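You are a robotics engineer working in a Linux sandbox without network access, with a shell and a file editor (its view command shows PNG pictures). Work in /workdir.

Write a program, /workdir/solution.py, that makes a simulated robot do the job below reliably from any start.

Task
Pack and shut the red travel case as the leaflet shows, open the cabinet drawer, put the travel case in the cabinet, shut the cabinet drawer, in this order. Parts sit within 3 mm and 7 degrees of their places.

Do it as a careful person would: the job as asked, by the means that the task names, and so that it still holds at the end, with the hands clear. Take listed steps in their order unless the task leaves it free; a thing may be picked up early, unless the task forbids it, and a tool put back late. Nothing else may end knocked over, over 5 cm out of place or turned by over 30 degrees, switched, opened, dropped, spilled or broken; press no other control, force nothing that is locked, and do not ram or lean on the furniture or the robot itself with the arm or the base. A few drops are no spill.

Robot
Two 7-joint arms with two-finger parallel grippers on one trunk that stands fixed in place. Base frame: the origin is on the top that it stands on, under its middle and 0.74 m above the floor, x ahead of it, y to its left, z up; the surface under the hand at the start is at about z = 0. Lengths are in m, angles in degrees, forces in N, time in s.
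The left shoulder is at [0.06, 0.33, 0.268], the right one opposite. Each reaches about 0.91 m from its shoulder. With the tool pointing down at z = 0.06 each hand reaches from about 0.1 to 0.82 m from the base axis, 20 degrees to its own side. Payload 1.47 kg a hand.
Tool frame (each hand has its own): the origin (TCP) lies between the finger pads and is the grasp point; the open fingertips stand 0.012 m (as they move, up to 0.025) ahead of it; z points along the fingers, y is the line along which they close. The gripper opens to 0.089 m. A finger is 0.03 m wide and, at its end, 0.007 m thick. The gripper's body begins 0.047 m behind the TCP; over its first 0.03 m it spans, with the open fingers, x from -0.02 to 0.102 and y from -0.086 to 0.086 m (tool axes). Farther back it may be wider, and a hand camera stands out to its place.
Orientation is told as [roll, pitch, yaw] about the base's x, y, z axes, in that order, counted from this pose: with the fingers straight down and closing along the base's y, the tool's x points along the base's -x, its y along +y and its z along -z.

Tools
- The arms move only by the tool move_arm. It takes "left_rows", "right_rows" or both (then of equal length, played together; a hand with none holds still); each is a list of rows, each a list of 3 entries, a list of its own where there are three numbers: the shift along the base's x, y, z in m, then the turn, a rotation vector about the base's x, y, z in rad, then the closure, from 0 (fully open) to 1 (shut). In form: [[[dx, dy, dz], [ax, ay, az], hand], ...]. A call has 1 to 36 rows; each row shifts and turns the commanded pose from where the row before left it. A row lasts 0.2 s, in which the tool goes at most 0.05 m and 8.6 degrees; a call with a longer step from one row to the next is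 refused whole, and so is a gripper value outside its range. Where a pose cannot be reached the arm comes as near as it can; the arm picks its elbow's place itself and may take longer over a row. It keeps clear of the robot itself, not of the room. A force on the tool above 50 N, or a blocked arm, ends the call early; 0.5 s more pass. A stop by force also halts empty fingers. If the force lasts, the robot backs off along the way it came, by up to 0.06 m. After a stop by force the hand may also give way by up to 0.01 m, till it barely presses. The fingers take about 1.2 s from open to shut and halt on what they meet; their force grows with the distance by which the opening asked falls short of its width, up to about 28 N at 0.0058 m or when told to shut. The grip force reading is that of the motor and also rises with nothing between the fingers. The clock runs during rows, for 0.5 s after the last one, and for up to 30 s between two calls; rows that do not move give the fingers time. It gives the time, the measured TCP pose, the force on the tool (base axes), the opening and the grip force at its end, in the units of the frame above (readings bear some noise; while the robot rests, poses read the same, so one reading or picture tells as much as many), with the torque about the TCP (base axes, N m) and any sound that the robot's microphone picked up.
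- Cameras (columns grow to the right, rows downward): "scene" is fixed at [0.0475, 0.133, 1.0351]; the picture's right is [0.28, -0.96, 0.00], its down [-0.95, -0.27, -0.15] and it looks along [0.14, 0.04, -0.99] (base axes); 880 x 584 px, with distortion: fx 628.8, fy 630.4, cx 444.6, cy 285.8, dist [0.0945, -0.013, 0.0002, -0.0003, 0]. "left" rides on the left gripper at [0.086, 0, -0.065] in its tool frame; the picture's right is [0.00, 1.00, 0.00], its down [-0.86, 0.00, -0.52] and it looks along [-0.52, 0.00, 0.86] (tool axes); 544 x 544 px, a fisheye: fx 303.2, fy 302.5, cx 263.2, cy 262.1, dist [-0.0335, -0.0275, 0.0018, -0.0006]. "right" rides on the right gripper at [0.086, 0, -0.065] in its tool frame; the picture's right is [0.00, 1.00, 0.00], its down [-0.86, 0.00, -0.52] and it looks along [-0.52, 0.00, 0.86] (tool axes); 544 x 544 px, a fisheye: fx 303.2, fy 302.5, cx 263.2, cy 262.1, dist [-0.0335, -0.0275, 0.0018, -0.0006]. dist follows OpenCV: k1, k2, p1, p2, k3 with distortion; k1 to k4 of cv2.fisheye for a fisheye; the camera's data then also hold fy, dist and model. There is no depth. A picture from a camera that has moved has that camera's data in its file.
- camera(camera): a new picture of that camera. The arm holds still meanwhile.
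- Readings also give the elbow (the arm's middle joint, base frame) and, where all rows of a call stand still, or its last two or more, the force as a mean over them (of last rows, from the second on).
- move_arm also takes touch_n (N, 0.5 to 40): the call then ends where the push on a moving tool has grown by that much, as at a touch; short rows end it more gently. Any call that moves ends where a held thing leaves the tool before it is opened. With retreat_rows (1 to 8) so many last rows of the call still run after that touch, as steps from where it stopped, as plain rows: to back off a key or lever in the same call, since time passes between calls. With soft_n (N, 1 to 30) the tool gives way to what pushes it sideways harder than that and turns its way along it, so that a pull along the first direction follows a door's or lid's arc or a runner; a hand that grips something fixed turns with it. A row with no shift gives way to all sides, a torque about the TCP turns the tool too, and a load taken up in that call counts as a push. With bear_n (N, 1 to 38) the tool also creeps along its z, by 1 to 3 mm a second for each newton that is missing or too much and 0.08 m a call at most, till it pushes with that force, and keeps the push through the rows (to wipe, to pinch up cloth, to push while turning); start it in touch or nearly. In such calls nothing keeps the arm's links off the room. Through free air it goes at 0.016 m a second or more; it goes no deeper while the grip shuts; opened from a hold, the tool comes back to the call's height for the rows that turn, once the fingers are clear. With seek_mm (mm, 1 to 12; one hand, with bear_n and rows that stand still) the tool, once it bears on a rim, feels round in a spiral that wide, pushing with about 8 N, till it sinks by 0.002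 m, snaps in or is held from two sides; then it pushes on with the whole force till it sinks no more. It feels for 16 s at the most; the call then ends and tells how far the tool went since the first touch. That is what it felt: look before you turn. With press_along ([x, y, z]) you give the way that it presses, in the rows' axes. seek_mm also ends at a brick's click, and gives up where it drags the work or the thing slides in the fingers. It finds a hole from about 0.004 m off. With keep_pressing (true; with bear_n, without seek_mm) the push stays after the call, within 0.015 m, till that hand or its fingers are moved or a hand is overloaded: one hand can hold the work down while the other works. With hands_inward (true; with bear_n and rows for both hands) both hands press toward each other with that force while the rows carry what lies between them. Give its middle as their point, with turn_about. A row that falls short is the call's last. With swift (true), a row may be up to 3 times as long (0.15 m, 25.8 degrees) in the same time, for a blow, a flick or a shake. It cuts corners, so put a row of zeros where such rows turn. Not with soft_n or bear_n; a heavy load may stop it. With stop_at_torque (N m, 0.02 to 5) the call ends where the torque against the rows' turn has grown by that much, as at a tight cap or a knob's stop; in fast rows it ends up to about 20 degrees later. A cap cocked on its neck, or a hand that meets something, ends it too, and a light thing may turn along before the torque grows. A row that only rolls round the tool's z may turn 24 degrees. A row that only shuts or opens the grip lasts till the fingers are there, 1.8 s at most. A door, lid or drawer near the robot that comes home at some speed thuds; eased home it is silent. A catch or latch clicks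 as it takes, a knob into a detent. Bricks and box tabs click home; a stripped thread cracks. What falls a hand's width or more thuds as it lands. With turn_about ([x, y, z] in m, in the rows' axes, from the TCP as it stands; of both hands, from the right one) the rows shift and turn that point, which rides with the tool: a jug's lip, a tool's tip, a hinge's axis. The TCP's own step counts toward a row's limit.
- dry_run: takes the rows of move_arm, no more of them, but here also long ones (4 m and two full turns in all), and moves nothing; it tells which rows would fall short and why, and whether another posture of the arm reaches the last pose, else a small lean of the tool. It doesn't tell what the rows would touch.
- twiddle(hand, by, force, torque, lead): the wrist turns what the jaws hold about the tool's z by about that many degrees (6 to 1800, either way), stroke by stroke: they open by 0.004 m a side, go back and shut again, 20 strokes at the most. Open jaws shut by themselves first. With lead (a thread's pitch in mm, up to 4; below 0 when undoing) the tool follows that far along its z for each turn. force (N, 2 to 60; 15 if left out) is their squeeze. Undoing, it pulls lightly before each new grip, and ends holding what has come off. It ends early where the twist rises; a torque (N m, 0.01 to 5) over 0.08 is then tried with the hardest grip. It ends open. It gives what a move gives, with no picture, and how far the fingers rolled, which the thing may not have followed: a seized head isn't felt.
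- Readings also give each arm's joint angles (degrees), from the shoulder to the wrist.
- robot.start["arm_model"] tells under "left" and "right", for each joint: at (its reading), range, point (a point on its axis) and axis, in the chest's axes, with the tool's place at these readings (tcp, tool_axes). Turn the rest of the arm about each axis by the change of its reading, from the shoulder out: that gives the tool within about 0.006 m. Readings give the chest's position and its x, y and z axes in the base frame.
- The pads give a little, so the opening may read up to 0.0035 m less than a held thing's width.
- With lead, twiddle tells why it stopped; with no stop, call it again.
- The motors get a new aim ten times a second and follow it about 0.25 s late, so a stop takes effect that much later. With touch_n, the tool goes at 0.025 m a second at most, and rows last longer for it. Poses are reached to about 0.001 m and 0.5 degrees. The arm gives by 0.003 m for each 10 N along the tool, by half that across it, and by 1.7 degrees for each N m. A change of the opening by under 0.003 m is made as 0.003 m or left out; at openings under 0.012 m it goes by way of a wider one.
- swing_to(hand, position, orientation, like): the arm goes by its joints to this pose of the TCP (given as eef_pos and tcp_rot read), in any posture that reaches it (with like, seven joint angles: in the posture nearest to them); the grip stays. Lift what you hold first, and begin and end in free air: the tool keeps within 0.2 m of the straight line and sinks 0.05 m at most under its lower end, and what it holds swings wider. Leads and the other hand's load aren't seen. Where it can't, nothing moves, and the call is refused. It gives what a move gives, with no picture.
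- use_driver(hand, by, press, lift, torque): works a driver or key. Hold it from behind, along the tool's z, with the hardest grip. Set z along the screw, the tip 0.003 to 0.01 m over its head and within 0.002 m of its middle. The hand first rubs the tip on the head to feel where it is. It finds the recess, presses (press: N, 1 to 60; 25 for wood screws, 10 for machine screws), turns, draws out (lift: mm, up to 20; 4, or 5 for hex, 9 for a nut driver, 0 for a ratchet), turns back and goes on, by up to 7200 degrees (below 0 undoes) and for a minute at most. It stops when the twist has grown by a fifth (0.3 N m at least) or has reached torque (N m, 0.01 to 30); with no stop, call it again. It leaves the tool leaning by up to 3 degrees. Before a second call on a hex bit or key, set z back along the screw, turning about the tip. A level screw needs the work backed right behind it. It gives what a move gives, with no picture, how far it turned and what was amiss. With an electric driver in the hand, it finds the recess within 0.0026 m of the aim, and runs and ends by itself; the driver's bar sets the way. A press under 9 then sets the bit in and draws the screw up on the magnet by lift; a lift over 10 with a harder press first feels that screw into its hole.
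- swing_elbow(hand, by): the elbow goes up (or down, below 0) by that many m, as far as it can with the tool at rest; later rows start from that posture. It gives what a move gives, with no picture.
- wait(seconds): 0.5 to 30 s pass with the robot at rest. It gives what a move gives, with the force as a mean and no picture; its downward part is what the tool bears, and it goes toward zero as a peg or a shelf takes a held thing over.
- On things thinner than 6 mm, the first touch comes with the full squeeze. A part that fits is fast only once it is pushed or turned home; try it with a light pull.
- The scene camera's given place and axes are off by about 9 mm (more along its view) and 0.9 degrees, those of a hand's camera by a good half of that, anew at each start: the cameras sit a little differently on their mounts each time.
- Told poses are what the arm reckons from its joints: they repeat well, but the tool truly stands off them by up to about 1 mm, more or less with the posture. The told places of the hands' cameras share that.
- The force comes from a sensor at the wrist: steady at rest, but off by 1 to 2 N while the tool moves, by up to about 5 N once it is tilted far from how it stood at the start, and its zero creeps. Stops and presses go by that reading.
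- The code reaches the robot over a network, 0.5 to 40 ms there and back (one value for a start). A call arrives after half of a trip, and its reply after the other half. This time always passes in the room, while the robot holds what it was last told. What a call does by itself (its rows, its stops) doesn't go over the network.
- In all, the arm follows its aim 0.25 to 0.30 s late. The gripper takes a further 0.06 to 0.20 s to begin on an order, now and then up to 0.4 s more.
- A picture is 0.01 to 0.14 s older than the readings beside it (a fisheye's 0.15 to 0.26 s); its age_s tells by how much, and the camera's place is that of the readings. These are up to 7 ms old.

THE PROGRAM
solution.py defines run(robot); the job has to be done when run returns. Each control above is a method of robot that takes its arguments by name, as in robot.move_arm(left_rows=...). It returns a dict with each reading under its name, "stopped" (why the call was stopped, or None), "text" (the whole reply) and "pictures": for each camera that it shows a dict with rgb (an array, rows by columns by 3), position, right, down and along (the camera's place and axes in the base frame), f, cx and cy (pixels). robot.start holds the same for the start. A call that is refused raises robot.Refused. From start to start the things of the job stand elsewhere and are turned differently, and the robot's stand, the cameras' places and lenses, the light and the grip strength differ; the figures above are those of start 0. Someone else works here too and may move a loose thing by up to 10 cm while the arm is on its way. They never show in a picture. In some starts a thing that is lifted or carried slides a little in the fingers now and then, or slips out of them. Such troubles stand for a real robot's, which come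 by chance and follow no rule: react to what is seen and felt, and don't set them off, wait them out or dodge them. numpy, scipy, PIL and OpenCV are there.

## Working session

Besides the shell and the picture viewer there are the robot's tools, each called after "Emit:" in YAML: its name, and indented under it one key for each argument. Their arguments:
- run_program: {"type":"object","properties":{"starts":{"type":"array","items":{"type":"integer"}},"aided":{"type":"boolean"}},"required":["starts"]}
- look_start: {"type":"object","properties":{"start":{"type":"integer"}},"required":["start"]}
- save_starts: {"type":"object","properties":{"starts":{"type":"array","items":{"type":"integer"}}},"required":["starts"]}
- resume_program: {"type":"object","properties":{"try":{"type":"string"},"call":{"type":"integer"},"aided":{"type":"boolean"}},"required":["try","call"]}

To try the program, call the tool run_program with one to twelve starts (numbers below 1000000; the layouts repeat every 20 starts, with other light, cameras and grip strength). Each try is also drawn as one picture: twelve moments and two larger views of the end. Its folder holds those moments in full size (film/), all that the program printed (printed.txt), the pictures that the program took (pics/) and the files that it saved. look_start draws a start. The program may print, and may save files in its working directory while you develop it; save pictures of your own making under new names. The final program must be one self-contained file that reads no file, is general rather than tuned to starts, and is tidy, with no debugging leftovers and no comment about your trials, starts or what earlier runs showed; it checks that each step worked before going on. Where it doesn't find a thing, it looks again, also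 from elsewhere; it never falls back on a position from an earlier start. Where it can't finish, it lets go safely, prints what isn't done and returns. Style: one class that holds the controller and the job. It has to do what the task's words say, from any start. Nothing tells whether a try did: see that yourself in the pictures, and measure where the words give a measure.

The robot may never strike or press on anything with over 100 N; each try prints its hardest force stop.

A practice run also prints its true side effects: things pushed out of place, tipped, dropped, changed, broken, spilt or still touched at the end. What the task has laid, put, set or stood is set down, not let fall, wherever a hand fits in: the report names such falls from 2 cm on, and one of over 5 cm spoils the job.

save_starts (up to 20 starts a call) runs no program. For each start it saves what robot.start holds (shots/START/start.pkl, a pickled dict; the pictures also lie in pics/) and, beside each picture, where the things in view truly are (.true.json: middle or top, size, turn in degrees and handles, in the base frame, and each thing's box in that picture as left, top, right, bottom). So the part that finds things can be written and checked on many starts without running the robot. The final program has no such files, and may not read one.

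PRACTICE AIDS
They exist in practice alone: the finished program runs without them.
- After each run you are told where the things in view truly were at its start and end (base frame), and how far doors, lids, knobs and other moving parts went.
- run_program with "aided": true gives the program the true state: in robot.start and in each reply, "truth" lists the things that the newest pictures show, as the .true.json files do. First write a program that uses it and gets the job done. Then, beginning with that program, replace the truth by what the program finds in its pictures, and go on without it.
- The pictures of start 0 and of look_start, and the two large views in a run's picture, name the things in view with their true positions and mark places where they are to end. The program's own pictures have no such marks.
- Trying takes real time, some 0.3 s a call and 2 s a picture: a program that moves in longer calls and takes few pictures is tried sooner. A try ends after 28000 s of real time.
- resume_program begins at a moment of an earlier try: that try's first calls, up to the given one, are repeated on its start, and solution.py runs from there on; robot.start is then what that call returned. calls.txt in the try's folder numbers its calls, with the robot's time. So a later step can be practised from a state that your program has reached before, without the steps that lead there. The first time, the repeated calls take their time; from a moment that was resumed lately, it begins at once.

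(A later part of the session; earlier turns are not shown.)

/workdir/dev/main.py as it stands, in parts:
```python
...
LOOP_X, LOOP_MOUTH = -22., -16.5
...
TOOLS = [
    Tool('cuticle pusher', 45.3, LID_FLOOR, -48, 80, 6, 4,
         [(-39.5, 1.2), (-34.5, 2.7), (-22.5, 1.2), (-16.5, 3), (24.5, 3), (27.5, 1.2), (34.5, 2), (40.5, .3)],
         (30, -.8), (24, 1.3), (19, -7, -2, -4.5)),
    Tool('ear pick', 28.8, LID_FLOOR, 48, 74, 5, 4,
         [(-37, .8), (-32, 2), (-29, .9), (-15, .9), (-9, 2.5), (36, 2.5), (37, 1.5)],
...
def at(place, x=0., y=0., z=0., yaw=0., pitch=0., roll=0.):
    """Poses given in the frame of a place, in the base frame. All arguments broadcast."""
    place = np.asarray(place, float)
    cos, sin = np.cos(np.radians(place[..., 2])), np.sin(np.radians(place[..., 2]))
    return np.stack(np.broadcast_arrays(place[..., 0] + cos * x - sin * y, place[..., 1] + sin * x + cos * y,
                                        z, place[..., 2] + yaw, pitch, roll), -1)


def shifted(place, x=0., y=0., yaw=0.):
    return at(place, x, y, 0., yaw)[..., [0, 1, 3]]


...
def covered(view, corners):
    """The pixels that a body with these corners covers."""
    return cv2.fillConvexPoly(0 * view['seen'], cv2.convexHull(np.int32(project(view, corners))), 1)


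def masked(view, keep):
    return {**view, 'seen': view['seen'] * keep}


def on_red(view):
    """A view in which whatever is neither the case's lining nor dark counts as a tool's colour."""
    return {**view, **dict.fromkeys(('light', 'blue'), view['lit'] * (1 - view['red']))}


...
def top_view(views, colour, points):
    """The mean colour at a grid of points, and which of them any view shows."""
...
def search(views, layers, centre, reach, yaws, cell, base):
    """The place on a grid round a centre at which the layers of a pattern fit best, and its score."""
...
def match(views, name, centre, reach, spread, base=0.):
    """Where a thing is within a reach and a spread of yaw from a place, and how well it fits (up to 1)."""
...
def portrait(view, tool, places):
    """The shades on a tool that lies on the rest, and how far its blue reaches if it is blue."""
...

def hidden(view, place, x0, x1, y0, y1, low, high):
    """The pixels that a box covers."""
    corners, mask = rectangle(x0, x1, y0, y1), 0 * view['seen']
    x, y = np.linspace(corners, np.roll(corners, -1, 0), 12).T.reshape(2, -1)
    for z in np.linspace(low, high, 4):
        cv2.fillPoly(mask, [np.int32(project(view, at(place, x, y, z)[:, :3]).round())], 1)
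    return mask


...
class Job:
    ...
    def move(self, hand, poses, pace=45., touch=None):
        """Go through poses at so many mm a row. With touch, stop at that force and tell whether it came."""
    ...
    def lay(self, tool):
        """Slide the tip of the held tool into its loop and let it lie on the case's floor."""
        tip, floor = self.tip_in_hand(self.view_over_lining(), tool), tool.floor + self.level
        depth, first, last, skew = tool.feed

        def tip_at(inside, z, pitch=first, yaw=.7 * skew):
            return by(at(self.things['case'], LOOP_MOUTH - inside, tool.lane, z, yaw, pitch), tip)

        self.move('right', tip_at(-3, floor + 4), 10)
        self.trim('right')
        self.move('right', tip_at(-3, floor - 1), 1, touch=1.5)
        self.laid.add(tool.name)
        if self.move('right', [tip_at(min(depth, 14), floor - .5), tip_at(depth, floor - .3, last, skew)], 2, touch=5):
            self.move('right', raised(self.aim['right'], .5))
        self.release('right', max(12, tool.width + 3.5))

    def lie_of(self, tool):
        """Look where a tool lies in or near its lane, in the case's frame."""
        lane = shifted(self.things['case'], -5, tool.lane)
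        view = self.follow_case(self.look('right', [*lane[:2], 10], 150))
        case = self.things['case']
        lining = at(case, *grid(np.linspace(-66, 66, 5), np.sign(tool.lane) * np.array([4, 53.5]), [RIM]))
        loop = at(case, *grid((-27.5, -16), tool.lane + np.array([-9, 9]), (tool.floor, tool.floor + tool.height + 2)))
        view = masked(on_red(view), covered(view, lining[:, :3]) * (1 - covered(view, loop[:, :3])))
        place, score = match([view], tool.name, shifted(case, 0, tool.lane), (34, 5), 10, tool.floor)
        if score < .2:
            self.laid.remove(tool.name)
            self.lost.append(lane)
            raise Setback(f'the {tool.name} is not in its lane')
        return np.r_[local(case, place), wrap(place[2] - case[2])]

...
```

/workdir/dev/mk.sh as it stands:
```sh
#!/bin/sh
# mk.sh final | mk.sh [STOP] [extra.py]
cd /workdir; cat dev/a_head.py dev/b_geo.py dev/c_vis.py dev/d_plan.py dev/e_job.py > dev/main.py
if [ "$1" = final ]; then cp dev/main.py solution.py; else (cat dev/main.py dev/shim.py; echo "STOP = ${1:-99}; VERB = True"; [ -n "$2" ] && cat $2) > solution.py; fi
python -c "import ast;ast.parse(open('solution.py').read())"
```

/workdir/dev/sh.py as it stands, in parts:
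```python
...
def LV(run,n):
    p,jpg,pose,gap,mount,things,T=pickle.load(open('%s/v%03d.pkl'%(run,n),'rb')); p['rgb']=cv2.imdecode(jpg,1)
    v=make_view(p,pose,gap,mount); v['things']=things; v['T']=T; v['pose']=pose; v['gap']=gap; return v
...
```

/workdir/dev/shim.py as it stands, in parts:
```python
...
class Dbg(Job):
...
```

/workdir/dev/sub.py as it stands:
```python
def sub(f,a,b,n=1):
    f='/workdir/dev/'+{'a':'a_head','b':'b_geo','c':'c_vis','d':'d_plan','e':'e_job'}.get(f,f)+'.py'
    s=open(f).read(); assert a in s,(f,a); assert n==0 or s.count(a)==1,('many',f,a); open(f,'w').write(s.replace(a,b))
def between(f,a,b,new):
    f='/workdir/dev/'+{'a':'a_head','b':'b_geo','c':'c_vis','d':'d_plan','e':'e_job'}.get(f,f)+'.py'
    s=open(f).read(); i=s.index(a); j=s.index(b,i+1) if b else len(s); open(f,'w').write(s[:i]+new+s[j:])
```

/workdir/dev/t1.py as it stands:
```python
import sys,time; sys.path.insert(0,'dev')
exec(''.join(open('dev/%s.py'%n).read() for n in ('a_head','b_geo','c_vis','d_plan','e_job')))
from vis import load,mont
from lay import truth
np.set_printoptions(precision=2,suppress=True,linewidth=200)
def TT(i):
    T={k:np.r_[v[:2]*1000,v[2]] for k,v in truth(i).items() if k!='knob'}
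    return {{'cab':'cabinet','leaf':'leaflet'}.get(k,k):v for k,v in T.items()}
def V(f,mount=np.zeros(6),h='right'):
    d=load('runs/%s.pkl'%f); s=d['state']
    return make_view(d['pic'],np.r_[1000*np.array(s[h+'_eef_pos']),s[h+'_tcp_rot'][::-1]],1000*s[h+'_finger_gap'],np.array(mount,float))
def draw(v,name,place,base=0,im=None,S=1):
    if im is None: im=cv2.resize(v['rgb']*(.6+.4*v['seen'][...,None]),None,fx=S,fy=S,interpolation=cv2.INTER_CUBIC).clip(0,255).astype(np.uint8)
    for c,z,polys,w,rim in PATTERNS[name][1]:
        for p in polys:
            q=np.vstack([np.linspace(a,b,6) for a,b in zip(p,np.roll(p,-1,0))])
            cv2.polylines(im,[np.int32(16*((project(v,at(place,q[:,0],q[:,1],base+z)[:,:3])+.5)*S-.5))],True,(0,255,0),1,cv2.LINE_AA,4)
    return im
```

```bash
cd /workdir && cat dev/lg.sh; grep -n "==\|surface\|left the tool" runs/086_start110/log.txt | cut -c1-150; awk '/== 7 /,/== 8 /' runs/086_start110/log.txt | cut -c1-200 | head -90
```

```text
#!/bin/sh
# lg.sh RUN[_START] [pattern] [width]: compact log
case $1 in *_*) d=/workdir/runs/$(printf %03d ${1%_*})_start${1#*_};; *) d=$(ls -d /workdir/runs/$(printf %03d $1)_*);; esac
grep -E "${2:-.}" $d/log.txt | sed -e 's/stopped in row.*//' -e 's/  */ /g' -e 's/\[ /[/g' -e 's/ \]/]/g' -e 's/touch //' -e 's/ right/ R/; s/ left/ L/; s/False/-/; s/True/HIT/' | cut -c1-${3:-130}
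1:== 0 find the things call 0 t=0 real 0
23:== 1 calibrate the right hand's camera call 8 t=16 real 18
52:== 2 make room to work call 50 t=72 real 49
63:make room to work: the right arm stopped: stopped in row 10 (right hand): the held thing left the tool; the commanded pose is now the measured one
64:== 2 make room to work call 70 t=102 real 69
75:make room to work: the right arm stopped: stopped in row 11 (right hand): the held thing left the tool; the commanded pose is now the measured one
78:== 2 make room to work call 92 t=132 real 87
95:== 3 feel the height of the case call 122 t=175 real 111
111:== 4 calibrate the left hand's camera call 146 t=203 real 126
142:== 5 pack the cuticle pusher call 188 t=260 real 155
190:== 6 pack the ear pick call 259 t=366 real 209
243:== 7 pack the nail file call 338 t=480 real 268
270:pack the nail file: a surface is not where it seems
271:== 7 pack the nail file call 377 t=539 real 298
283:pack the nail file: a surface is not where it seems
286:== 7 pack the nail file call 402 t=583 real 317
344:== 8 pack the fingernail clipper call 502 t=748 real 393
414:== 9 pack the toenail clipper call 612 t=924 real 483
465:== 10 pack the tweezers call 686 t=1044 real 543
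533:== 11 check the packing call 793 t=1217 real 628
570:== 12 shut the case call 818 t=1236 real 642
603:== 13 clear the drawer's way call 881 t=1336 real 703
609:== 14 open the drawer call 888 t=1353 real 711
678:== 15 put the case in the drawer call 953 t=1439 real 765
694:== 16 shut the drawer call 984 t=1496 real 798
753:== 17 tidy up call 1044 t=1583 real 848
== 7 pack the nail file call 338 t=480 real 268
  pic 47 right [ 375.3 -222.8   89.9  -95.5   -0.3    0. ] j [ 13 -12   5 155   1  36 -66] t=486
    match nail file [ 378.9 -178.6  -95.5] d [-4.4 -0.8  0. ] 0.74
    match nail file [ 378.7 -185.4   85. ] d [-2.4  0.4  0.5] 0.66
   TRUE nail file [ 380. -185.   20.] -95.0 tilt 0
   unlike 0.000
    touch right False [ 375.6 -205.8   47.4  -95.5    0.     0.1] off [-0.6  0.6  0.3] F [ 0.1 -0.1  0.7] gap 22.7  
    touch right True [ 375.7 -205.7   43.3  -95.5    0.1    0.1] off [-0.5  0.7  5.2] F [0.9 0.1 0.9] gap 22.7  stopped in row 6 (right hand): the force on the tool changed
    closed right [ 375.8 -219.4   42.2  -95.6    0.1    0.1] gap 9.2 grip 23.8 F [0.1 0.  0.8] j [ 13  -2   6 156   0  25 -65]
    MOVED filep [-229  105   22] -13
  pic 48 right [ 139.5 -113.    64.1 -108.6    0.1   -0.3] j [ 47 -34  30 174  27  38 -20] t=498
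    match case [ 188.2  -57.5 -108.6] d [-0.  0.  0.] 0.72
    fit case (array([ 187.9,  -57.4, -108.6]), 97)
    match nail file [ 150.   -75.4 -108.6] d [ 2. -2.  0.] 0.55
  tip_in_hand nail file [79. -2. 24.]
    touch right True [ 185.7 -121.3   43.7 -104.8   -7.5   -0.1] off [-0.5  0.3  3.8] F [0.5 0.2 0.7] gap 9.2  stopped in row 3 (right hand): the force on the tool changed
    touch right True [ 193.9 -103.8   38.2 -104.4   -5.8    0.5] off [-0.9 -0.9  4.3] F [0.6 0.3 1.3] gap 9.2  stopped in row 13 (right hand): the force on the tool change
    MOVED caset [ 4 17  0] 1; pushk [ 4 18  0] 0; pickb [ 5 18  0] 0; filep [ 50   8 -30] 4
  pic 49 right [ 227.7 -112.9   71.6  -64.5   18.1   -0.1] j [ 51 -23  -7 171  29  29 -96] t=513
    match case [ 192.7  -40.  -108.6] d [-18.  -1.   0.] 0.74
    fit case (array([ 192.6,  -39.8, -108.3]), 120)
    match nail file [ 199.1  -70.6 -103.3] d [27.2  3.6  5. ] 0.62
    true lie [27.5 15.4  4. ]
  lie_of nail file [27.2 15.9  5. ]
    closed right [189.6 -90.7  52.7 106.4 -15.    0. ] gap 0.0 grip 17.8 F [ 0.1 -0.1  0.1] j [ 20 -27  46 171  64  32  82]
    touch left True [ 218.6   36.4   32.4 -108.2  -25.1   -0.2] off [ 0.6 -0.6  7.3] F [-0.8 -0.3  0.6] gap 58.0  stopped in row 10 (left hand): the force on the tool changed
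    touch right True [190.9 -90.7  44.  106.4 -14.9   0. ] off [0.3 0.1 2.1] F [-0.1  0.3  1.2] gap 0.0  stopped in row 3 (right hand): the force on the tool changed
pack the nail file: a surface is not where it seems
== 7 pack the nail file call 377 t=539 real 298
    MOVED pushk [-2 -3  0] 0
  pic 50 right [187.4  19.9  72.1 106.7  17.9   0.1] j [-30 -31 103 133  24  57 128] t=548
    match case [ 190.7  -42.3 -108.3] d [ 3. -1.  0.] 0.67
    fit case (array([ 190.2,  -42.2, -109.1]), 111)
    match nail file [ 196.4  -72.7 -104.1] d [26.8  3.6  5. ] 0.62
    true lie [28.  15.3  4. ]
  lie_of nail file [26.8 15.9  5. ]
    swing right [ -5 -29  67 114  13  89 127] [ 44  -8  29 114  -5  88 147] 
    closed right [187.1 -93.3  53.5 105.9 -15.1   0. ] gap 0.0 grip 20.0 F [-0.2  0.2  0.5] j [ 60 -22   0 175  34  19 102]
    touch left True [ 216.5   34.    32.4 -108.9  -25.     0. ] off [-0.1 -0.3  7.3] F [-0.7 -0.5  1.2] gap 58.0  stopped in row 10 (left hand): the force on the tool changed
    touch right True [187.4 -93.   44.1 105.9 -15.1   0. ] off [-0.2  0.1  2.2] F [-0.1  0.2  0.1] gap 0.0  stopped in row 3 (right hand): the force on the tool changed
pack the nail file: a surface is not where it seems
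    swing left [ 22 -44  14 140  35  78  98] [  0 -46   0 142   0  69   0] 
    swing right [ 44 -52   2 143  14  81 119] [  0 -46   0 142   0  69   0] 
== 7 pack the nail file call 402 t=583 real 317
    MOVED filep [ 0  1 -3] 0
  pic 51 right [ 214.1 -102.2   71.6  -79.9   18.3    0.1] j [ 56 -27  -5 176  31  22 -76] t=594
    match case [ 191.1  -42.5 -109.1] d [0. 1. 0.] 0.72
    fit case (array([ 190.8,  -42.2, -109.1]), 111)
    match nail file [ 198.3  -68.1 -105.1] d [22.   3.3  4. ] 0.69
    true lie [27.1 14.9  4. ]
  lie_of nail file [22.  15.6  4. ]
    closed right [187.9 -92.6  52.9 105.8 -14.8   0.1] gap 0.0 grip 19.7 F [-0.1  0.2  0.4] j [ 23 -26  43 172  63  31  83]
    touch left True [ 217.3   34.2   32.  -109.   -24.9    0. ] off [ 0.  -0.1  6.9] F [-0.3 -1.   0.7] gap 58.0  stopped in row 10 (left hand): the force on the tool changed
    touch right False [187.6 -92.6  41.7 105.8 -14.9   0.1] off [-0.2  0.4 -0.2] F [0.3 0.4 0.5] gap 0.0  
    touch right True [187.3 -93.   38.7 105.9 -14.8   0.1] off [-0.5  0.   5.8] F [0.2 0.3 0.6] gap 0.0  stopped in row 6 (right hand): the force on the tool changed
  drag  None
    MOVED filep [ 1 16  0] -1
  pic 52 right [187.5  17.9  71.  106.   17.9   0. ] j [-35 -22 109 134  14  54 136] t=634
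    match case [ 190.2  -40.9 -109.1] d [-1. -1.  0.] 0.69
    fit case (array([ 189.7,  -41.7, -109.6]), 111)
    match nail file [ 197.3  -57.1 -105.6] d [12.  -0.1  4. ] 0.69
    true lie [11.5 12.1  4. ]
  lie_of nail file [12.  12.2  4. ]
    swing right [  1 -23  63 112   7  90 133] [ 41  -9  32 112  -4  90 146] 
    touch left True [ 217.2   33.9   32.5 -109.6  -24.8   -0.1] off [ 0.3 -0.6  7.4] F [-0.4 -0.7  0.5] gap 58.0  stopped in row 10 (left hand): the force on the tool changed
  pic 53 right [ 187.5 -121.2   47.6  160.4    0.2   -0.1] j [ 54 -22   5 174   3  28  75] t=656
    fit case (array([ 190.6,  -42.4, -109.7]), 85)
    touch right False [ 188.3 -121.5   32.3  160.4    0.2   -0.1] off [-0.5 -0.1 -0. ] F [0.1 0.3 0.5] gap 24.1  
    touch right False [ 189.3 -107.    32.3  160.4    0.2   -0.1] off [-0.5 -0.  -0. ] F [0.1 0.1 0.3] gap 24.1  
    MOVED filep [3 8 0] -3
  pic 54 right [192.4  18.6  70.9 100.5  18.1  -0.2] j [ 44   9  29 133 -15  55 164] t=675
    match case [ 189.9  -41.2 -109.7] d [-1. -1.  0.] 0.72
    fit case (array([ 190. ,  -41.9, -109.7]), 115)
    match nail file [ 200.3  -48.6 -108.2] d [ 2.8 -0.4  1.5] 0.61
    true lie [ 2.  11.9  1. ]
  lie_of nail file [ 2.8 11.9  1.5]
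    closed right [ 192.5 -100.2   46.1  160.2    0.    -0.1] gap 0.0 grip 19.3 F [0.  0.4 0.6] j [ 51 -17  10 170   7  26  75]
    touch left True [ 217.2   34.3   32.  -109.8  -25.1    0.2] off [-0.1  0.   6.9] F [-0.4 -0.5  0.9] gap 58.0  stopped in row 11 (left hand): the force on the tool changed
  pic 55 right [ 192.4 -100.3   46.1  160.2    0.    -0.1] j [ 51 -17  10 170   7  26  75] t=692
    fit case (array([ 190.8,  -43.2, -109.3]), 61)
    touch right True [ 193.7 -101.8   31.5  160.2    0.    -0.1] off [ 0.2 -0.2 -0.1] F [0.  0.2 1.2] gap 0.0  stopped in row 8 (right hand): the force on the tool changed
    touch right False [201.4 -73.2  31.4 160.2   0.    0. ] off [-1.3  0.1 -0.5] F [-0.6 -0.5  0.5] gap 0.0  
    MOVED filep [ 9 22  0] -2
  pic 56 right [193.4  18.3  71.9 100.2  17.8  -0.1] j [ 43   9  30 133 -15  55 164] t=714
    match case [ 190.2  -41.9 -109.3] d [-1. -1.  0.] 0.71
    fit case (array([ 190.2,  -42.5, -109.6]), 110)
    match nail file [ 208.6  -27.4 -109.6] d [-20.4   0.    0. ] 0.60
    true lie [-20.4  12.2   0. ]
  lie_of nail file [-20.4  12.3   0. ]
    touch left True [ 218.2   33.4   32.2 -109.5  -25.1   -0.1] off [ 0.9 -0.3  7.1] F [-0.4 -0.5  0.6] gap 58.0  stopped in row 10 (left hand): the force on the tool changed
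```

```bash
cd /workdir && cat dev/sh.py dev/t22.py; python dev/sh.py 86_110 48 49 raw=1; grep -h "tip_in_hand" runs/08[0356]_start*/log.txt | awk '{$1="";print}' | sed 's/\[ */[/' | sort | uniq -c | sort -k2 | awk '{printf "%s; ", $0} END {print ""}' | sed 's/  */ /g' | cut -c1-5000
```

```text
# sh.py RUNDIR n n n ... [S=scale] [C=cols] [crop=x0,y0,x1,y1]: pictures of a run with their matches -> v/a.png
exec(open('/workdir/dev/t1.py').read())
import pickle,glob,os
def LV(run,n):
    p,jpg,pose,gap,mount,things,T=pickle.load(open('%s/v%03d.pkl'%(run,n),'rb')); p['rgb']=cv2.imdecode(jpg,1)
    v=make_view(p,pose,gap,mount); v['things']=things; v['T']=T; v['pose']=pose; v['gap']=gap; return v
def RUN(a): a=str(a).split('_'); return glob.glob('/workdir/runs/%03d_start%s'%(int(a[0]),a[1] if len(a)>1 else '*'))[0]
if __name__=='__main__':
    run=RUN(sys.argv[1]); o=dict(a.split('=') for a in sys.argv[2:] if '=' in a); S=float(o.get('S',.8))
    marks=[eval(l) for l in open(run+'/marks.txt')] if os.path.exists(run+'/marks.txt') and 'raw' not in o else []
    ns=[int(a) for a in sys.argv[2:] if '=' not in a]; ims=[]
    for n in ns:
        v=LV(run,n); im=cv2.resize(v['rgb'],None,fx=S,fy=S,interpolation=cv2.INTER_CUBIC)
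        for m in marks:
            if m[0]==n: draw(v,m[1],np.array(m[2]),m[3],im,S)
        if 'crop' in o: x0,y0,x1,y1=[int(S*int(k)) for k in o['crop'].split(',')]; im=im[y0:y1,x0:x1]
        ims.append(im)
    mont(ims,int(o.get('C',min(4,len(ims)))),'/workdir/v/a.png',labels=ns)
# tip_in_hand offline
exec(open('/workdir/dev/sh.py').read().split("if __name__")[0])
import re,collections
from multiprocessing import Pool
def job(d):
    out=[]; n=0
    for l in open(d+'/log.txt'):
        m=re.match(r'  pic (\d+)',l)
        if m: n=int(m[1])
        m=re.match(r'  tip_in_hand (.*) \[(.*)\]',l)
        if m:
            tool=[t for t in TOOLS if t.name==m[1]][0]; tip=np.array(m[2].split(),float); v=LV(d,n); pose=v['pose']; held=np.r_[pose[:2],pose[3]]
            place,score=match([on_red(v)],tool.name,shifted(held,-tool.grip[0]),(8,2),0,pose[2]-tip[2])
            x,y=local(held,shifted(place,-tool.length/2))
            _,neg=match([on_red(v)],tool.name,shifted(held,-tool.grip[0],12),(8,2),0,pose[2]-tip[2])
            out.append((tool.name,score,-x-tip[0],y-tip[1],neg))
    return out
ds=[d for r in sys.argv[1:] for d in sorted(glob.glob('/workdir/runs/%03d_start*'%int(r)))]
R=collections.defaultdict(list)
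for o in Pool(8).map(job,ds):
    for e in o: R[e[0]].append(e[1:])
np.set_printoptions(precision=2,suppress=True)
for k,v in R.items(): v=np.array(v); print('%-20s'%k,len(v),'min',v.min(0),'max',v.max(0),'mean',v.mean(0))
 1 cuticle pusher [69.6 -1.6 25.1]; 1 cuticle pusher [69.6 0. 25.3]; 1 cuticle pusher [69.6 0.4 25. ]; 1 cuticle pusher [70.4 -0.4 25.4]; 1 cuticle pusher [70.4 -0.8 25.1]; 1 cuticle pusher [70.4 -0.8 25.2]; 1 cuticle pusher [70.4 -1.2 25.2]; 2 cuticle pusher [70.4 -1.6 25.1]; 1 cuticle pusher [70.4 -2. 25. ]; 1 cuticle pusher [70.4 0. 25. ]; 1 cuticle pusher [70.8 -0. 25.1]; 1 cuticle pusher [70.8 -0.4 25. ]; 1 cuticle pusher [70.8 -0.8 25.1]; 1 cuticle pusher [70.8 -0.8 25.3]; 1 cuticle pusher [70.8 -1.2 25.3]; 1 cuticle pusher [70.8 -1.6 25.1]; 1 cuticle pusher [70.8 -2. 25. ]; 1 cuticle pusher [70.8 0. 25.2]; 1 cuticle pusher [71.2 -0.4 25.4]; 1 cuticle pusher [71.2 -0.8 25. ]; 1 cuticle pusher [71.2 0. 24.9]; 1 cuticle pusher [71.2 1.2 25.1]; 1 cuticle pusher [71.6 -0.8 25.1]; 1 cuticle pusher [71.6 -1.6 25.2]; 1 cuticle pusher [71.6 0.8 25.2]; 1 cuticle pusher [71.6 1.2 25.1]; 1 cuticle pusher [72. 1.2 25.1]; 1 cuticle pusher [72.4 -0.4 25.3]; 1 cuticle pusher [72.4 0.8 25.2]; 1 cuticle pusher [72.8 1.2 25. ]; 1 cuticle pusher [72.8 1.2 25.2]; 1 ear pick [72.9 -1.2 23.1]; 1 ear pick [73.7 -0.8 24.9]; 1 ear pick [74.1 0. 23.6]; 1 ear pick [74.1 0. 24.2]; 1 ear pick [74.5 -0.4 23. ]; 1 ear pick [74.5 -0.4 23.6]; 1 ear pick [74.5 -1.6 23.6]; 1 ear pick [74.5 0. 25. ]; 1 ear pick [74.5 0.4 23.1]; 1 ear pick [74.9 -0.4 23.5]; 1 ear pick [74.9 -0.8 25.3]; 1 ear pick [74.9 -2. 22.3]; 1 ear pick [74.9 0.8 22.8]; 1 ear pick [75.3 -0.4 23.7]; 1 ear pick [75.3 -0.8 24.9]; 1 ear pick [75.3 -1.2 24.1]; 1 ear pick [75.3 -1.6 23.4]; 1 ear pick [75.3 -2. 23.7];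 1 ear pick [75.7 0.4 23. ]; 1 ear pick [75.7 1.2 23.5]; 1 ear pick [75.7 1.6 23.7]; 1 ear pick [76.1 -0.4 23.5]; 1 ear pick [76.1 -0.8 22.8]; 1 ear pick [76.1 -1.2 23.7]; 1 ear pick [76.1 -2. 23.8]; 1 ear pick [76.5 -0.8 23.3]; 1 ear pick [76.5 1.2 23.6]; 1 ear pick [76.5 1.2 23.7]; 1 ear pick [76.9 0.4 23. ]; 1 ear pick [76.9 0.8 24. ]; 1 ear pick [76.9 1.2 23.4]; 1 fingernail clipper [55.6 0.8 28. ]; 1 fingernail clipper [56. -0.4 27.2]; 1 fingernail clipper [56. -0.4 27.6]; 1 fingernail clipper [56. -2. 27.6]; 1 fingernail clipper [56.4 -1.2 28. ]; 1 fingernail clipper [56.4 -1.6 28.2]; 1 fingernail clipper [56.4 1.2 27.6]; 1 fingernail clipper [56.8 -0.4 27.2]; 1 fingernail clipper [56.8 -0.4 27.8]; 1 fingernail clipper [56.8 -0.8 27.8]; 1 fingernail clipper [56.8 -0.8 28.3]; 1 fingernail clipper [57.2 -0.4 27.4]; 1 fingernail clipper [57.2 -1.2 27.2]; 1 fingernail clipper [57.2 -1.6 27.3]; 1 fingernail clipper [57.2 -1.6 27.7]; 1 fingernail clipper [57.2 -2. 27.8]; 1 fingernail clipper [57.2 0.8 27.8]; 1 fingernail clipper [57.6 -0.4 28.1]; 1 fingernail clipper [57.6 -0.8 28.1]; 1 fingernail clipper [57.6 -1.6 27.4]; 1 fingernail clipper [57.6 1.2 27.6]; 1 fingernail clipper [58. -1.2 27.6]; 1 fingernail clipper [58. 0.4 28. ]; 1 fingernail clipper [58.4 -0.8 27.4]; 1 fingernail clipper [58.4 -1.6 27.8]; 1 fingernail clipper [58.4 0.4 27.5]; 1 fingernail clipper [58.8 0.4 27.4]; 1 fingernail clipper [58.8 1.2 27.7]; 1 fingernail clipper [60.4 1.2 27.9]; 1 fingernail clipper [60.8 -2. 27.4]; 1 fingernail clipper [60.8 1.2 27.3]; 1 nail file [78.2 -0.8 24.3]; 1 nail file [78.6 -0.4 23.9]; 1 nail file [78.6 -1.2 24.9]; 1 nail file [78.6 -1.2 25.1]; 1 nail file [78.6 0. 25. ]; 1 nail file [79. -0.8 25.2]; 1 nail file [79. -1.6 24.2]; 1 nail file [79. -2. 24.]; 1 nail file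 [79.4 -1.2 23.9]; 1 nail file [79.4 -1.6 25.1]; 1 nail file [79.4 0. 24.2]; 1 nail file [79.8 -0.4 25.1]; 1 nail file [80.2 -0.4 24. ]; 1 nail file [80.2 -0.8 23.7]; 1 nail file [80.2 -0.8 23.9]; 1 nail file [80.2 0.8 24.3]; 1 nail file [80.2 0.8 24.6]; 1 nail file [80.6 -0.8 23.6]; 1 nail file [80.6 -1.6 24.4]; 1 nail file [81. -0.4 23.8]; 1 nail file [81. -0.8 23.8]; 1 nail file [81. 1.2 23.9]; 1 nail file [81.4 1.6 24.5]; 1 nail file [81.8 -0.8 24.1]; 1 nail file [81.8 -2. 23.9]; 1 nail file [81.8 0.8 24.4]; 1 nail file [82.2 1.6 25.1]; 1 nail file [82.6 0.4 24.7]; 1 nail file [83. 0.8 24.2]; 1 nail file [83.4 -2.8 23.8]; 1 nail file [83.8 1.6 24. ]; 1 toenail clipper [64.4 -1.6 28.1]; 1 toenail clipper [64.4 -2. 27. ]; 1 toenail clipper [64.8 -0.4 27.6]; 1 toenail clipper [64.8 -1.6 27.4]; 1 toenail clipper [65.2 -0.4 27.7]; 1 toenail clipper [65.2 -0.8 27.4]; 1 toenail clipper [65.2 -1.6 27.8]; 1 toenail clipper [65.2 0.4 27.7]; 1 toenail clipper [65.2 0.8 27.9]; 1 toenail clipper [65.2 1.6 27.3]; 1 toenail clipper [65.6 -0. 28. ]; 1 toenail clipper [65.6 -0.4 27.6]; 1 toenail clipper [65.6 -0.8 27.2]; 1 toenail clipper [65.6 -1.2 27.2]; 1 toenail clipper [65.6 -2. 28.1]; 1 toenail clipper [65.6 0. 27.6]; 1 toenail clipper [65.6 0.8 28.1]; 1 toenail clipper [66. -0.4 28.2]; 1 toenail clipper [66. -2. 27.2]; 1 toenail clipper [66. 0.4 27.5]; 1 toenail clipper [66. 1.2 27.5]; 1 toenail clipper [66.4 -1.2 27.1]; 1 toenail clipper [66.4 -2. 27.7]; 1 toenail clipper [66.4 0.8 28.2]; 2 toenail clipper [67.2 -0.8 27.9]; 1 toenail clipper [67.2 -2. 27.6]; 1 toenail clipper [67.2 1.2 27.8]; 1 to
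```

View /workdir/v/a.png

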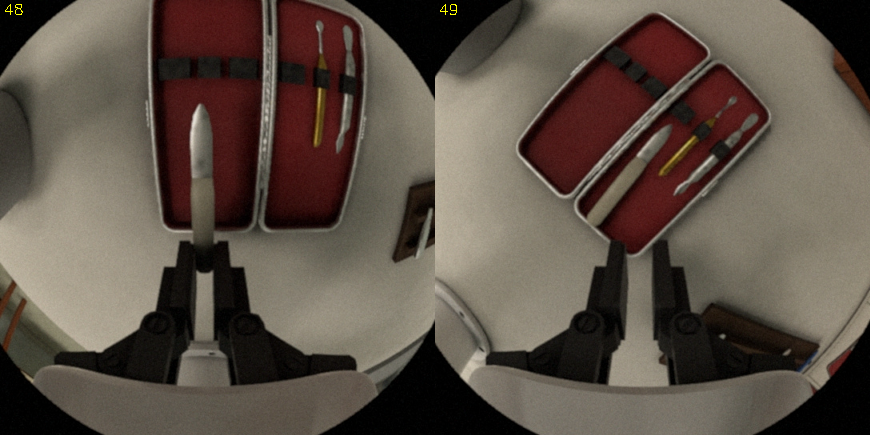

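```bash
cd /workdir && cat > dev/t25.py <<'EOF'
# first touch of the tip in lay, and what followed
import re,glob,sys,collections,numpy as np
R=collections.defaultdict(list)
for r in sys.argv[1:]:
  for d in sorted(glob.glob('runs/%03d_start*'%int(r))):
    L=open(d+'/log.txt').read().split('\n')
    for i,l in enumerate(L):
        m=re.match(r'  tip_in_hand (.*) \[(.*)\]',l)
        if not m: continue
        t=[x for x in L[i+1:i+5] if x.startswith('    touch right')][:2]
        if len(t)<2: continue
        g=lambda x:(('True' in x[:24]),float(re.search(r'off \[(.*?)\]',x)[1].split()[2]))
        lie=next((x for x in L[i+1:i+14] if x.startswith('  lie_of')),None)
        if not lie: continue
        lie=np.array(re.search(r'\[(.*)\]',lie)[1].split(),float)
        R[m[1]].append((d[5:].replace('start',''),float(m[2].split()[0]),float(m[2].split()[2]),*g(t[0]),*g(t[1]),*lie))
for k,v in R.items():
    print(k,len(v))
    for e in sorted(v,key=lambda e:-e[4])[:7]: print('   %s x %.1f d %.1f  %s %.1f  %s %.1f lie %.1f %.1f %.1f'%e)
    a=np.array([e[1:] for e in v],float); print('   median',np.median(a,0).round(1),'touch share',a[:,2].mean().round(2),a[:,4].mean().round(2))
EOF
python dev/t25.py 80 83 85 86
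```

```text
cuticle pusher 32
   080_72 x 72.4 d 25.2  True 3.8  False 0.1 lie 15.1 40.0 -7.5
   080_86 x 70.4 d 25.1  True 1.5  False 0.3 lie 10.5 41.5 -6.5
   085_113 x 70.4 d 25.0  False 1.1  False 0.9 lie 7.6 41.7 -5.0
   083_87 x 69.6 d 25.1  False 1.0  False 0.3 lie 6.8 42.5 -5.5
   083_89 x 72.0 d 25.1  False 1.0  False 1.7 lie 6.0 42.1 -5.0
   086_110 x 70.4 d 25.0  True 1.0  False -0.3 lie 13.6 41.0 -6.5
   080_79 x 70.8 d 25.0  False 0.8  False 0.6 lie 5.6 42.6 -5.0
   median [70.8 25.1  0.   0.5  0.   0.6  7.4 41.8 -5. ] touch share 0.31 0.0
ear pick 31
   086_111 x 76.1 d 23.5  True 2.3  False 0.2 lie 7.6 28.0 -1.0
   083_90 x 74.9 d 22.3  True 1.7  False 0.7 lie 3.6 28.4 -0.5
   083_82 x 74.9 d 22.8  True 1.3  False 0.8 lie 2.0 28.4 0.5
   080_74 x 75.7 d 23.7  False 1.1  False 1.4 lie 5.6 26.4 -3.0
   086_110 x 75.3 d 23.7  True 1.0  False -0.4 lie 2.4 28.8 0.0
   086_112 x 74.1 d 23.6  True 1.0  False -0.2 lie 1.2 28.0 0.0
   086_113 x 74.1 d 24.2  False 0.9  False 0.4 lie 6.8 27.6 -2.0
   median [75.3 23.6  1.   0.5  0.   0.3  2.4 28.   0. ] touch share 0.58 0.0
nail file 31
   086_110 x 79.0 d 24.0  True 3.8  True 4.3 lie 27.2 15.9 5.0
   083_89 x 81.0 d 23.9  False 1.1  False 1.0 lie 6.0 15.9 5.0
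   080_86 x 80.2 d 23.9  False 0.9  False 1.0 lie 7.6 16.0 6.0
   083_103 x 81.0 d 23.8  True 0.9  False 0.6 lie 8.8 15.4 5.0
   083_87 x 78.6 d 24.9  False 0.8  False 0.7 lie 10.0 15.5 5.0
   080_83 x 79.8 d 25.1  True 0.7  False 0.6 lie 12.7 16.4 5.5
   083_100 x 79.4 d 23.9  True 0.7  False 0.9 lie 10.0 15.9 5.0
   median [80.2 24.2  0.   0.5  0.   0.6 10.  15.9  5. ] touch share 0.45 0.19
fingernail clipper 31
   080_79 x 60.8 d 27.4  True 4.8  False 0.0 lie 25.2 -16.7 2.0
   080_73 x 58.4 d 27.4  True 4.4  False 1.0 lie 17.1 -16.4 7.0
   085_114 x 56.8 d 27.8  True 2.8  False -0.1 lie 13.6 -11.9 1.0
   080_86 x 58.0 d 27.6  True 1.5  False -0.1 lie 9.2 -11.9 0.0
   083_87 x 57.2 d 27.3  True 1.5  False 0.2 lie 8.0 -11.9 0.0
   080_85 x 56.0 d 27.6  True 1.1  False 0.2 lie 5.6 -12.3 0.0
   083_105 x 56.0 d 27.2  True 1.1  False 0.4 lie 6.4 -12.3 0.0
   median [ 57.2  27.6   1.    0.5   0.    0.2   7.2 -12.3   0. ] touch share 0.61 0.0
toenail clipper 31
   080_86 x 66.4 d 27.1  True 3.6  False 0.7 lie 17.2 -44.9 2.0
   080_85 x 64.4 d 27.0  True 1.4  False 0.2 lie 10.4 -45.3 2.0
   085_111 x 67.2 d 27.9  False 1.2  False 1.0 lie 12.0 -44.9 0.0
   083_108 x 66.0 d 27.2  True 1.0  False 0.1 lie 12.4 -44.9 1.0
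   086_110 x 65.6 d 28.1  False 1.0  False 0.3 lie 12.8 -44.1 0.0
   080_73 x 64.8 d 27.6  False 0.9  False 0.8 lie 11.2 -44.9 0.0
   080_74 x 66.0 d 27.5  True 0.9  False 0.0 lie 14.4 -44.1 1.0
   median [ 65.6  27.7   1.    0.7   0.    0.1  12.  -44.9   0. ] touch share 0.55 0.0
tweezers 31
   080_73 x 60.6 d 25.2  True 2.7  False 1.3 lie 18.0 -26.8 1.0
   080_72 x 62.2 d 25.3  True 2.6  False 0.7 lie 16.8 -28.8 1.0
   083_100 x 60.2 d 25.1  True 1.5  False 0.2 lie 15.6 -27.2 1.0
   080_74 x 59.0 d 24.9  True 1.4  False 0.1 lie 15.6 -28.8 1.0
   080_77 x 60.6 d 25.3  False 1.2  False 1.4 lie 14.8 -28.8 1.0
   080_80 x 61.0 d 24.9  True 1.2  False -0.7 lie 17.2 -28.0 0.0
   085_111 x 61.0 d 24.8  True 1.2  False 0.3 lie 13.2 -28.8 0.0
   median [ 60.6  25.3   1.    0.6   0.    0.7  13.6 -28.4   0.5] touch share 0.71 0.0
```

```bash
cd /workdir && dev/mk.sh && cat > dev/t26.py <<'EOF'
# is the loop seen over the tool?
exec(open('/workdir/dev/sh.py').read().split("if __name__")[0])
import re,collections
from multiprocessing import Pool
def job(d):
    out=[]; n=0; case=None
    for l in open(d+'/log.txt'):
        m=re.match(r'  pic (\d+)',l)
        if m: n=int(m[1])
        m=re.match(r'    fit case \(array\(\[(.*?)\]',l)
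        if m: case=np.array(m[1].split(','),float)
        m=re.match(r'  lie_of (.*) \[(.*)\]',l)
        if m:
            tool=[t for t in TOOLS if t.name==m[1]][0]; lie=np.array(m[2].split(),float)
            if abs(lie[0]+22)>3: continue
            v=LV(d,n); r=[]
            for x0 in (-22,-8):
                x,y=np.meshgrid(np.linspace(-2.5,2.5,6)+x0,np.linspace(-1,1,3)+tool.lane)
                r.append(top_view([v],'light',at(case,x,y,tool.floor+tool.height)[...,:3])[0].mean())
            out.append((tool.name,*r))
    return out
ds=[d for r in sys.argv[1:] for d in sorted(glob.glob('/workdir/runs/%03d_start*'%int(r)))]
R=collections.defaultdict(list)
for o in Pool(8).map(job,ds):
    for e in o: R[e[0]].append(e[1:])
np.set_printoptions(precision=2,suppress=True)
for k,v in R.items(): v=np.array(v); print('%-20s'%k,len(v),'loop',np.percentile(v[:,0],[0,50,90,100]),'tool',np.percentile(v[:,1],[0,10,50,100]))
EOF
python dev/t26.py 80 83 85 86
```

```text
cuticle pusher       71 loop [0.   0.   0.02 0.05] tool [0.99 1.   1.   1.  ]
ear pick             79 loop [0.   0.   0.04 0.09] tool [0.62 0.85 0.98 1.  ]
nail file            84 loop [0.   0.   0.   0.01] tool [1. 1. 1. 1.]
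fingernail clipper   84 loop [0.   0.   0.01 0.08] tool [1. 1. 1. 1.]
toenail clipper      82 loop [0.   0.   0.   0.02] tool [1. 1. 1. 1.]
tweezers             78 loop [0.   0.   0.02 0.07] tool [1. 1. 1. 1.]
```

```bash
cd /workdir && cat > /tmp/ed.py <<'EOF'
exec(open('dev/sub.py').read())
sub('c','''def hidden(view, place,''','''def over_loop(view, case, tool):
    """Whether a tool lies on top of its dark loop instead of under it."""
    x, y = np.meshgrid(LOOP_X + np.arange(-2.5, 3), tool.lane + np.arange(-1, 2))
    return top_view([view], 'light', at(case, x, y, tool.floor + tool.height)[..., :3])[0].mean() > .45


def hidden(view, place,''')
sub('e','''        view = masked(on_red(view), covered(view, lining[:, :3]) * (1 - covered(view, loop[:, :3])))
        place, score = match([view], tool.name, shifted(case, 0, tool.lane), (34, 5), 10, tool.floor)
        if score < .2:
''','''        inside = masked(on_red(view), covered(view, lining[:, :3]) * (1 - covered(view, loop[:, :3])))
        place, score = match([inside], tool.name, shifted(case, 0, tool.lane), (34, 5), 10, tool.floor)
        if score < .2 or over_loop(view, case, tool):
''')
sub('e','''        self.move('right', tip_at(-3, floor - 1), 1, touch=1.5)
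''','''        if self.move('right', tip_at(-3, floor - 1), 1, touch=1.5):
            floor += max(self.aim['right'][2] - tip_at(-3, floor + .5)[2], 0)  # the tip may have sagged
''')
EOF
python /tmp/ed.py; dev/mk.sh; sed -i 's/if abs(lie\[0\]+22)>3: continue/if abs(lie[0]+22)<3: continue/' dev/t26.py; python dev/t26.py 80 83 85 86
cat > dev/x_belief2.py <<'EOF'

# shifts the program's belief right after a look, as if the thing had been moved while the arm was on its way
import random
def _hook(name, key):
    f=getattr(Dbg,name)
    def g(self,*a):
        r=f(self,*a)
        if not hasattr(Dbg,'rng'):
            Dbg.rng=random.Random(int(self.robot.start['pictures']['scene']['rgb'].sum())); Dbg.cnt={}
            Dbg.when={('locate',Dbg.rng.randint(2,9)),(Dbg.rng.choice(['inspect','view_over_lining']),Dbg.rng.randint(1,6)),('lie_of',Dbg.rng.randint(1,12)),
                      Dbg.rng.choice([('read_drawer',Dbg.rng.randint(1,6)),('sight_shut_case',1),('sight_case',2)])}
        Dbg.cnt[name]=Dbg.cnt.get(name,0)+1
        if (name,Dbg.cnt[name]) in Dbg.when:
            k=key(a,r); rng=Dbg.rng
            if k in self.things:
                an=rng.uniform(0,6.28); rr=rng.uniform(30,100); d=np.array([rr*np.cos(an),rr*np.sin(an),rng.uniform(-10,10)])
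                if k=='cabinet':
                    out=self.out(); self.things['drawer']=shifted(self.things[k]+d,0,-out)
                self.things[k]=self.things[k]+d; print('belief',name,Dbg.cnt[name],k,d)
                if name=='inspect' and r[1] is not None:
                    self.portraits.setdefault(a[0].name, portrait(r[0], a[0], r[1])); Dbg.skip=True
                    r=(r[0],r[1]+d)
        return r
    setattr(Dbg,name,g)
_u2=unlikeness
def unlikeness(*a):
    if getattr(Dbg,'skip',0): Dbg.skip=False; return 0
    return _u2(*a)
for n,k in dict(locate=lambda a,r:a[1],inspect=lambda a,r:'rest',view_over_lining=lambda a,r:'case',lie_of=lambda a,r:'case',read_drawer=lambda a,r:'cabinet',sight_shut_case=lambda a,r:'shut case',sight_case=lambda a,r:r).items(): _hook(n,k)
EOF
dev/mk.sh 99 dev/x_belief2.py
```

```text
cuticle pusher       38 loop [0.   0.   0.01 0.12] tool [0.47 0.58 0.74 1.  ]
ear pick             36 loop [0.   0.   0.03 0.18] tool [0.16 0.5  0.74 1.  ]
nail file            50 loop [0. 0. 0. 0.] tool [0.91 1.   1.   1.  ]
fingernail clipper   41 loop [0.   0.   0.   0.11] tool [0.   0.27 1.   1.  ]
toenail clipper      47 loop [0.   0.   0.   0.01] tool [1. 1. 1. 1.]
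tweezers             73 loop [0.   0.   0.02 0.09] tool [0.98 1.   1.   1.  ]
```

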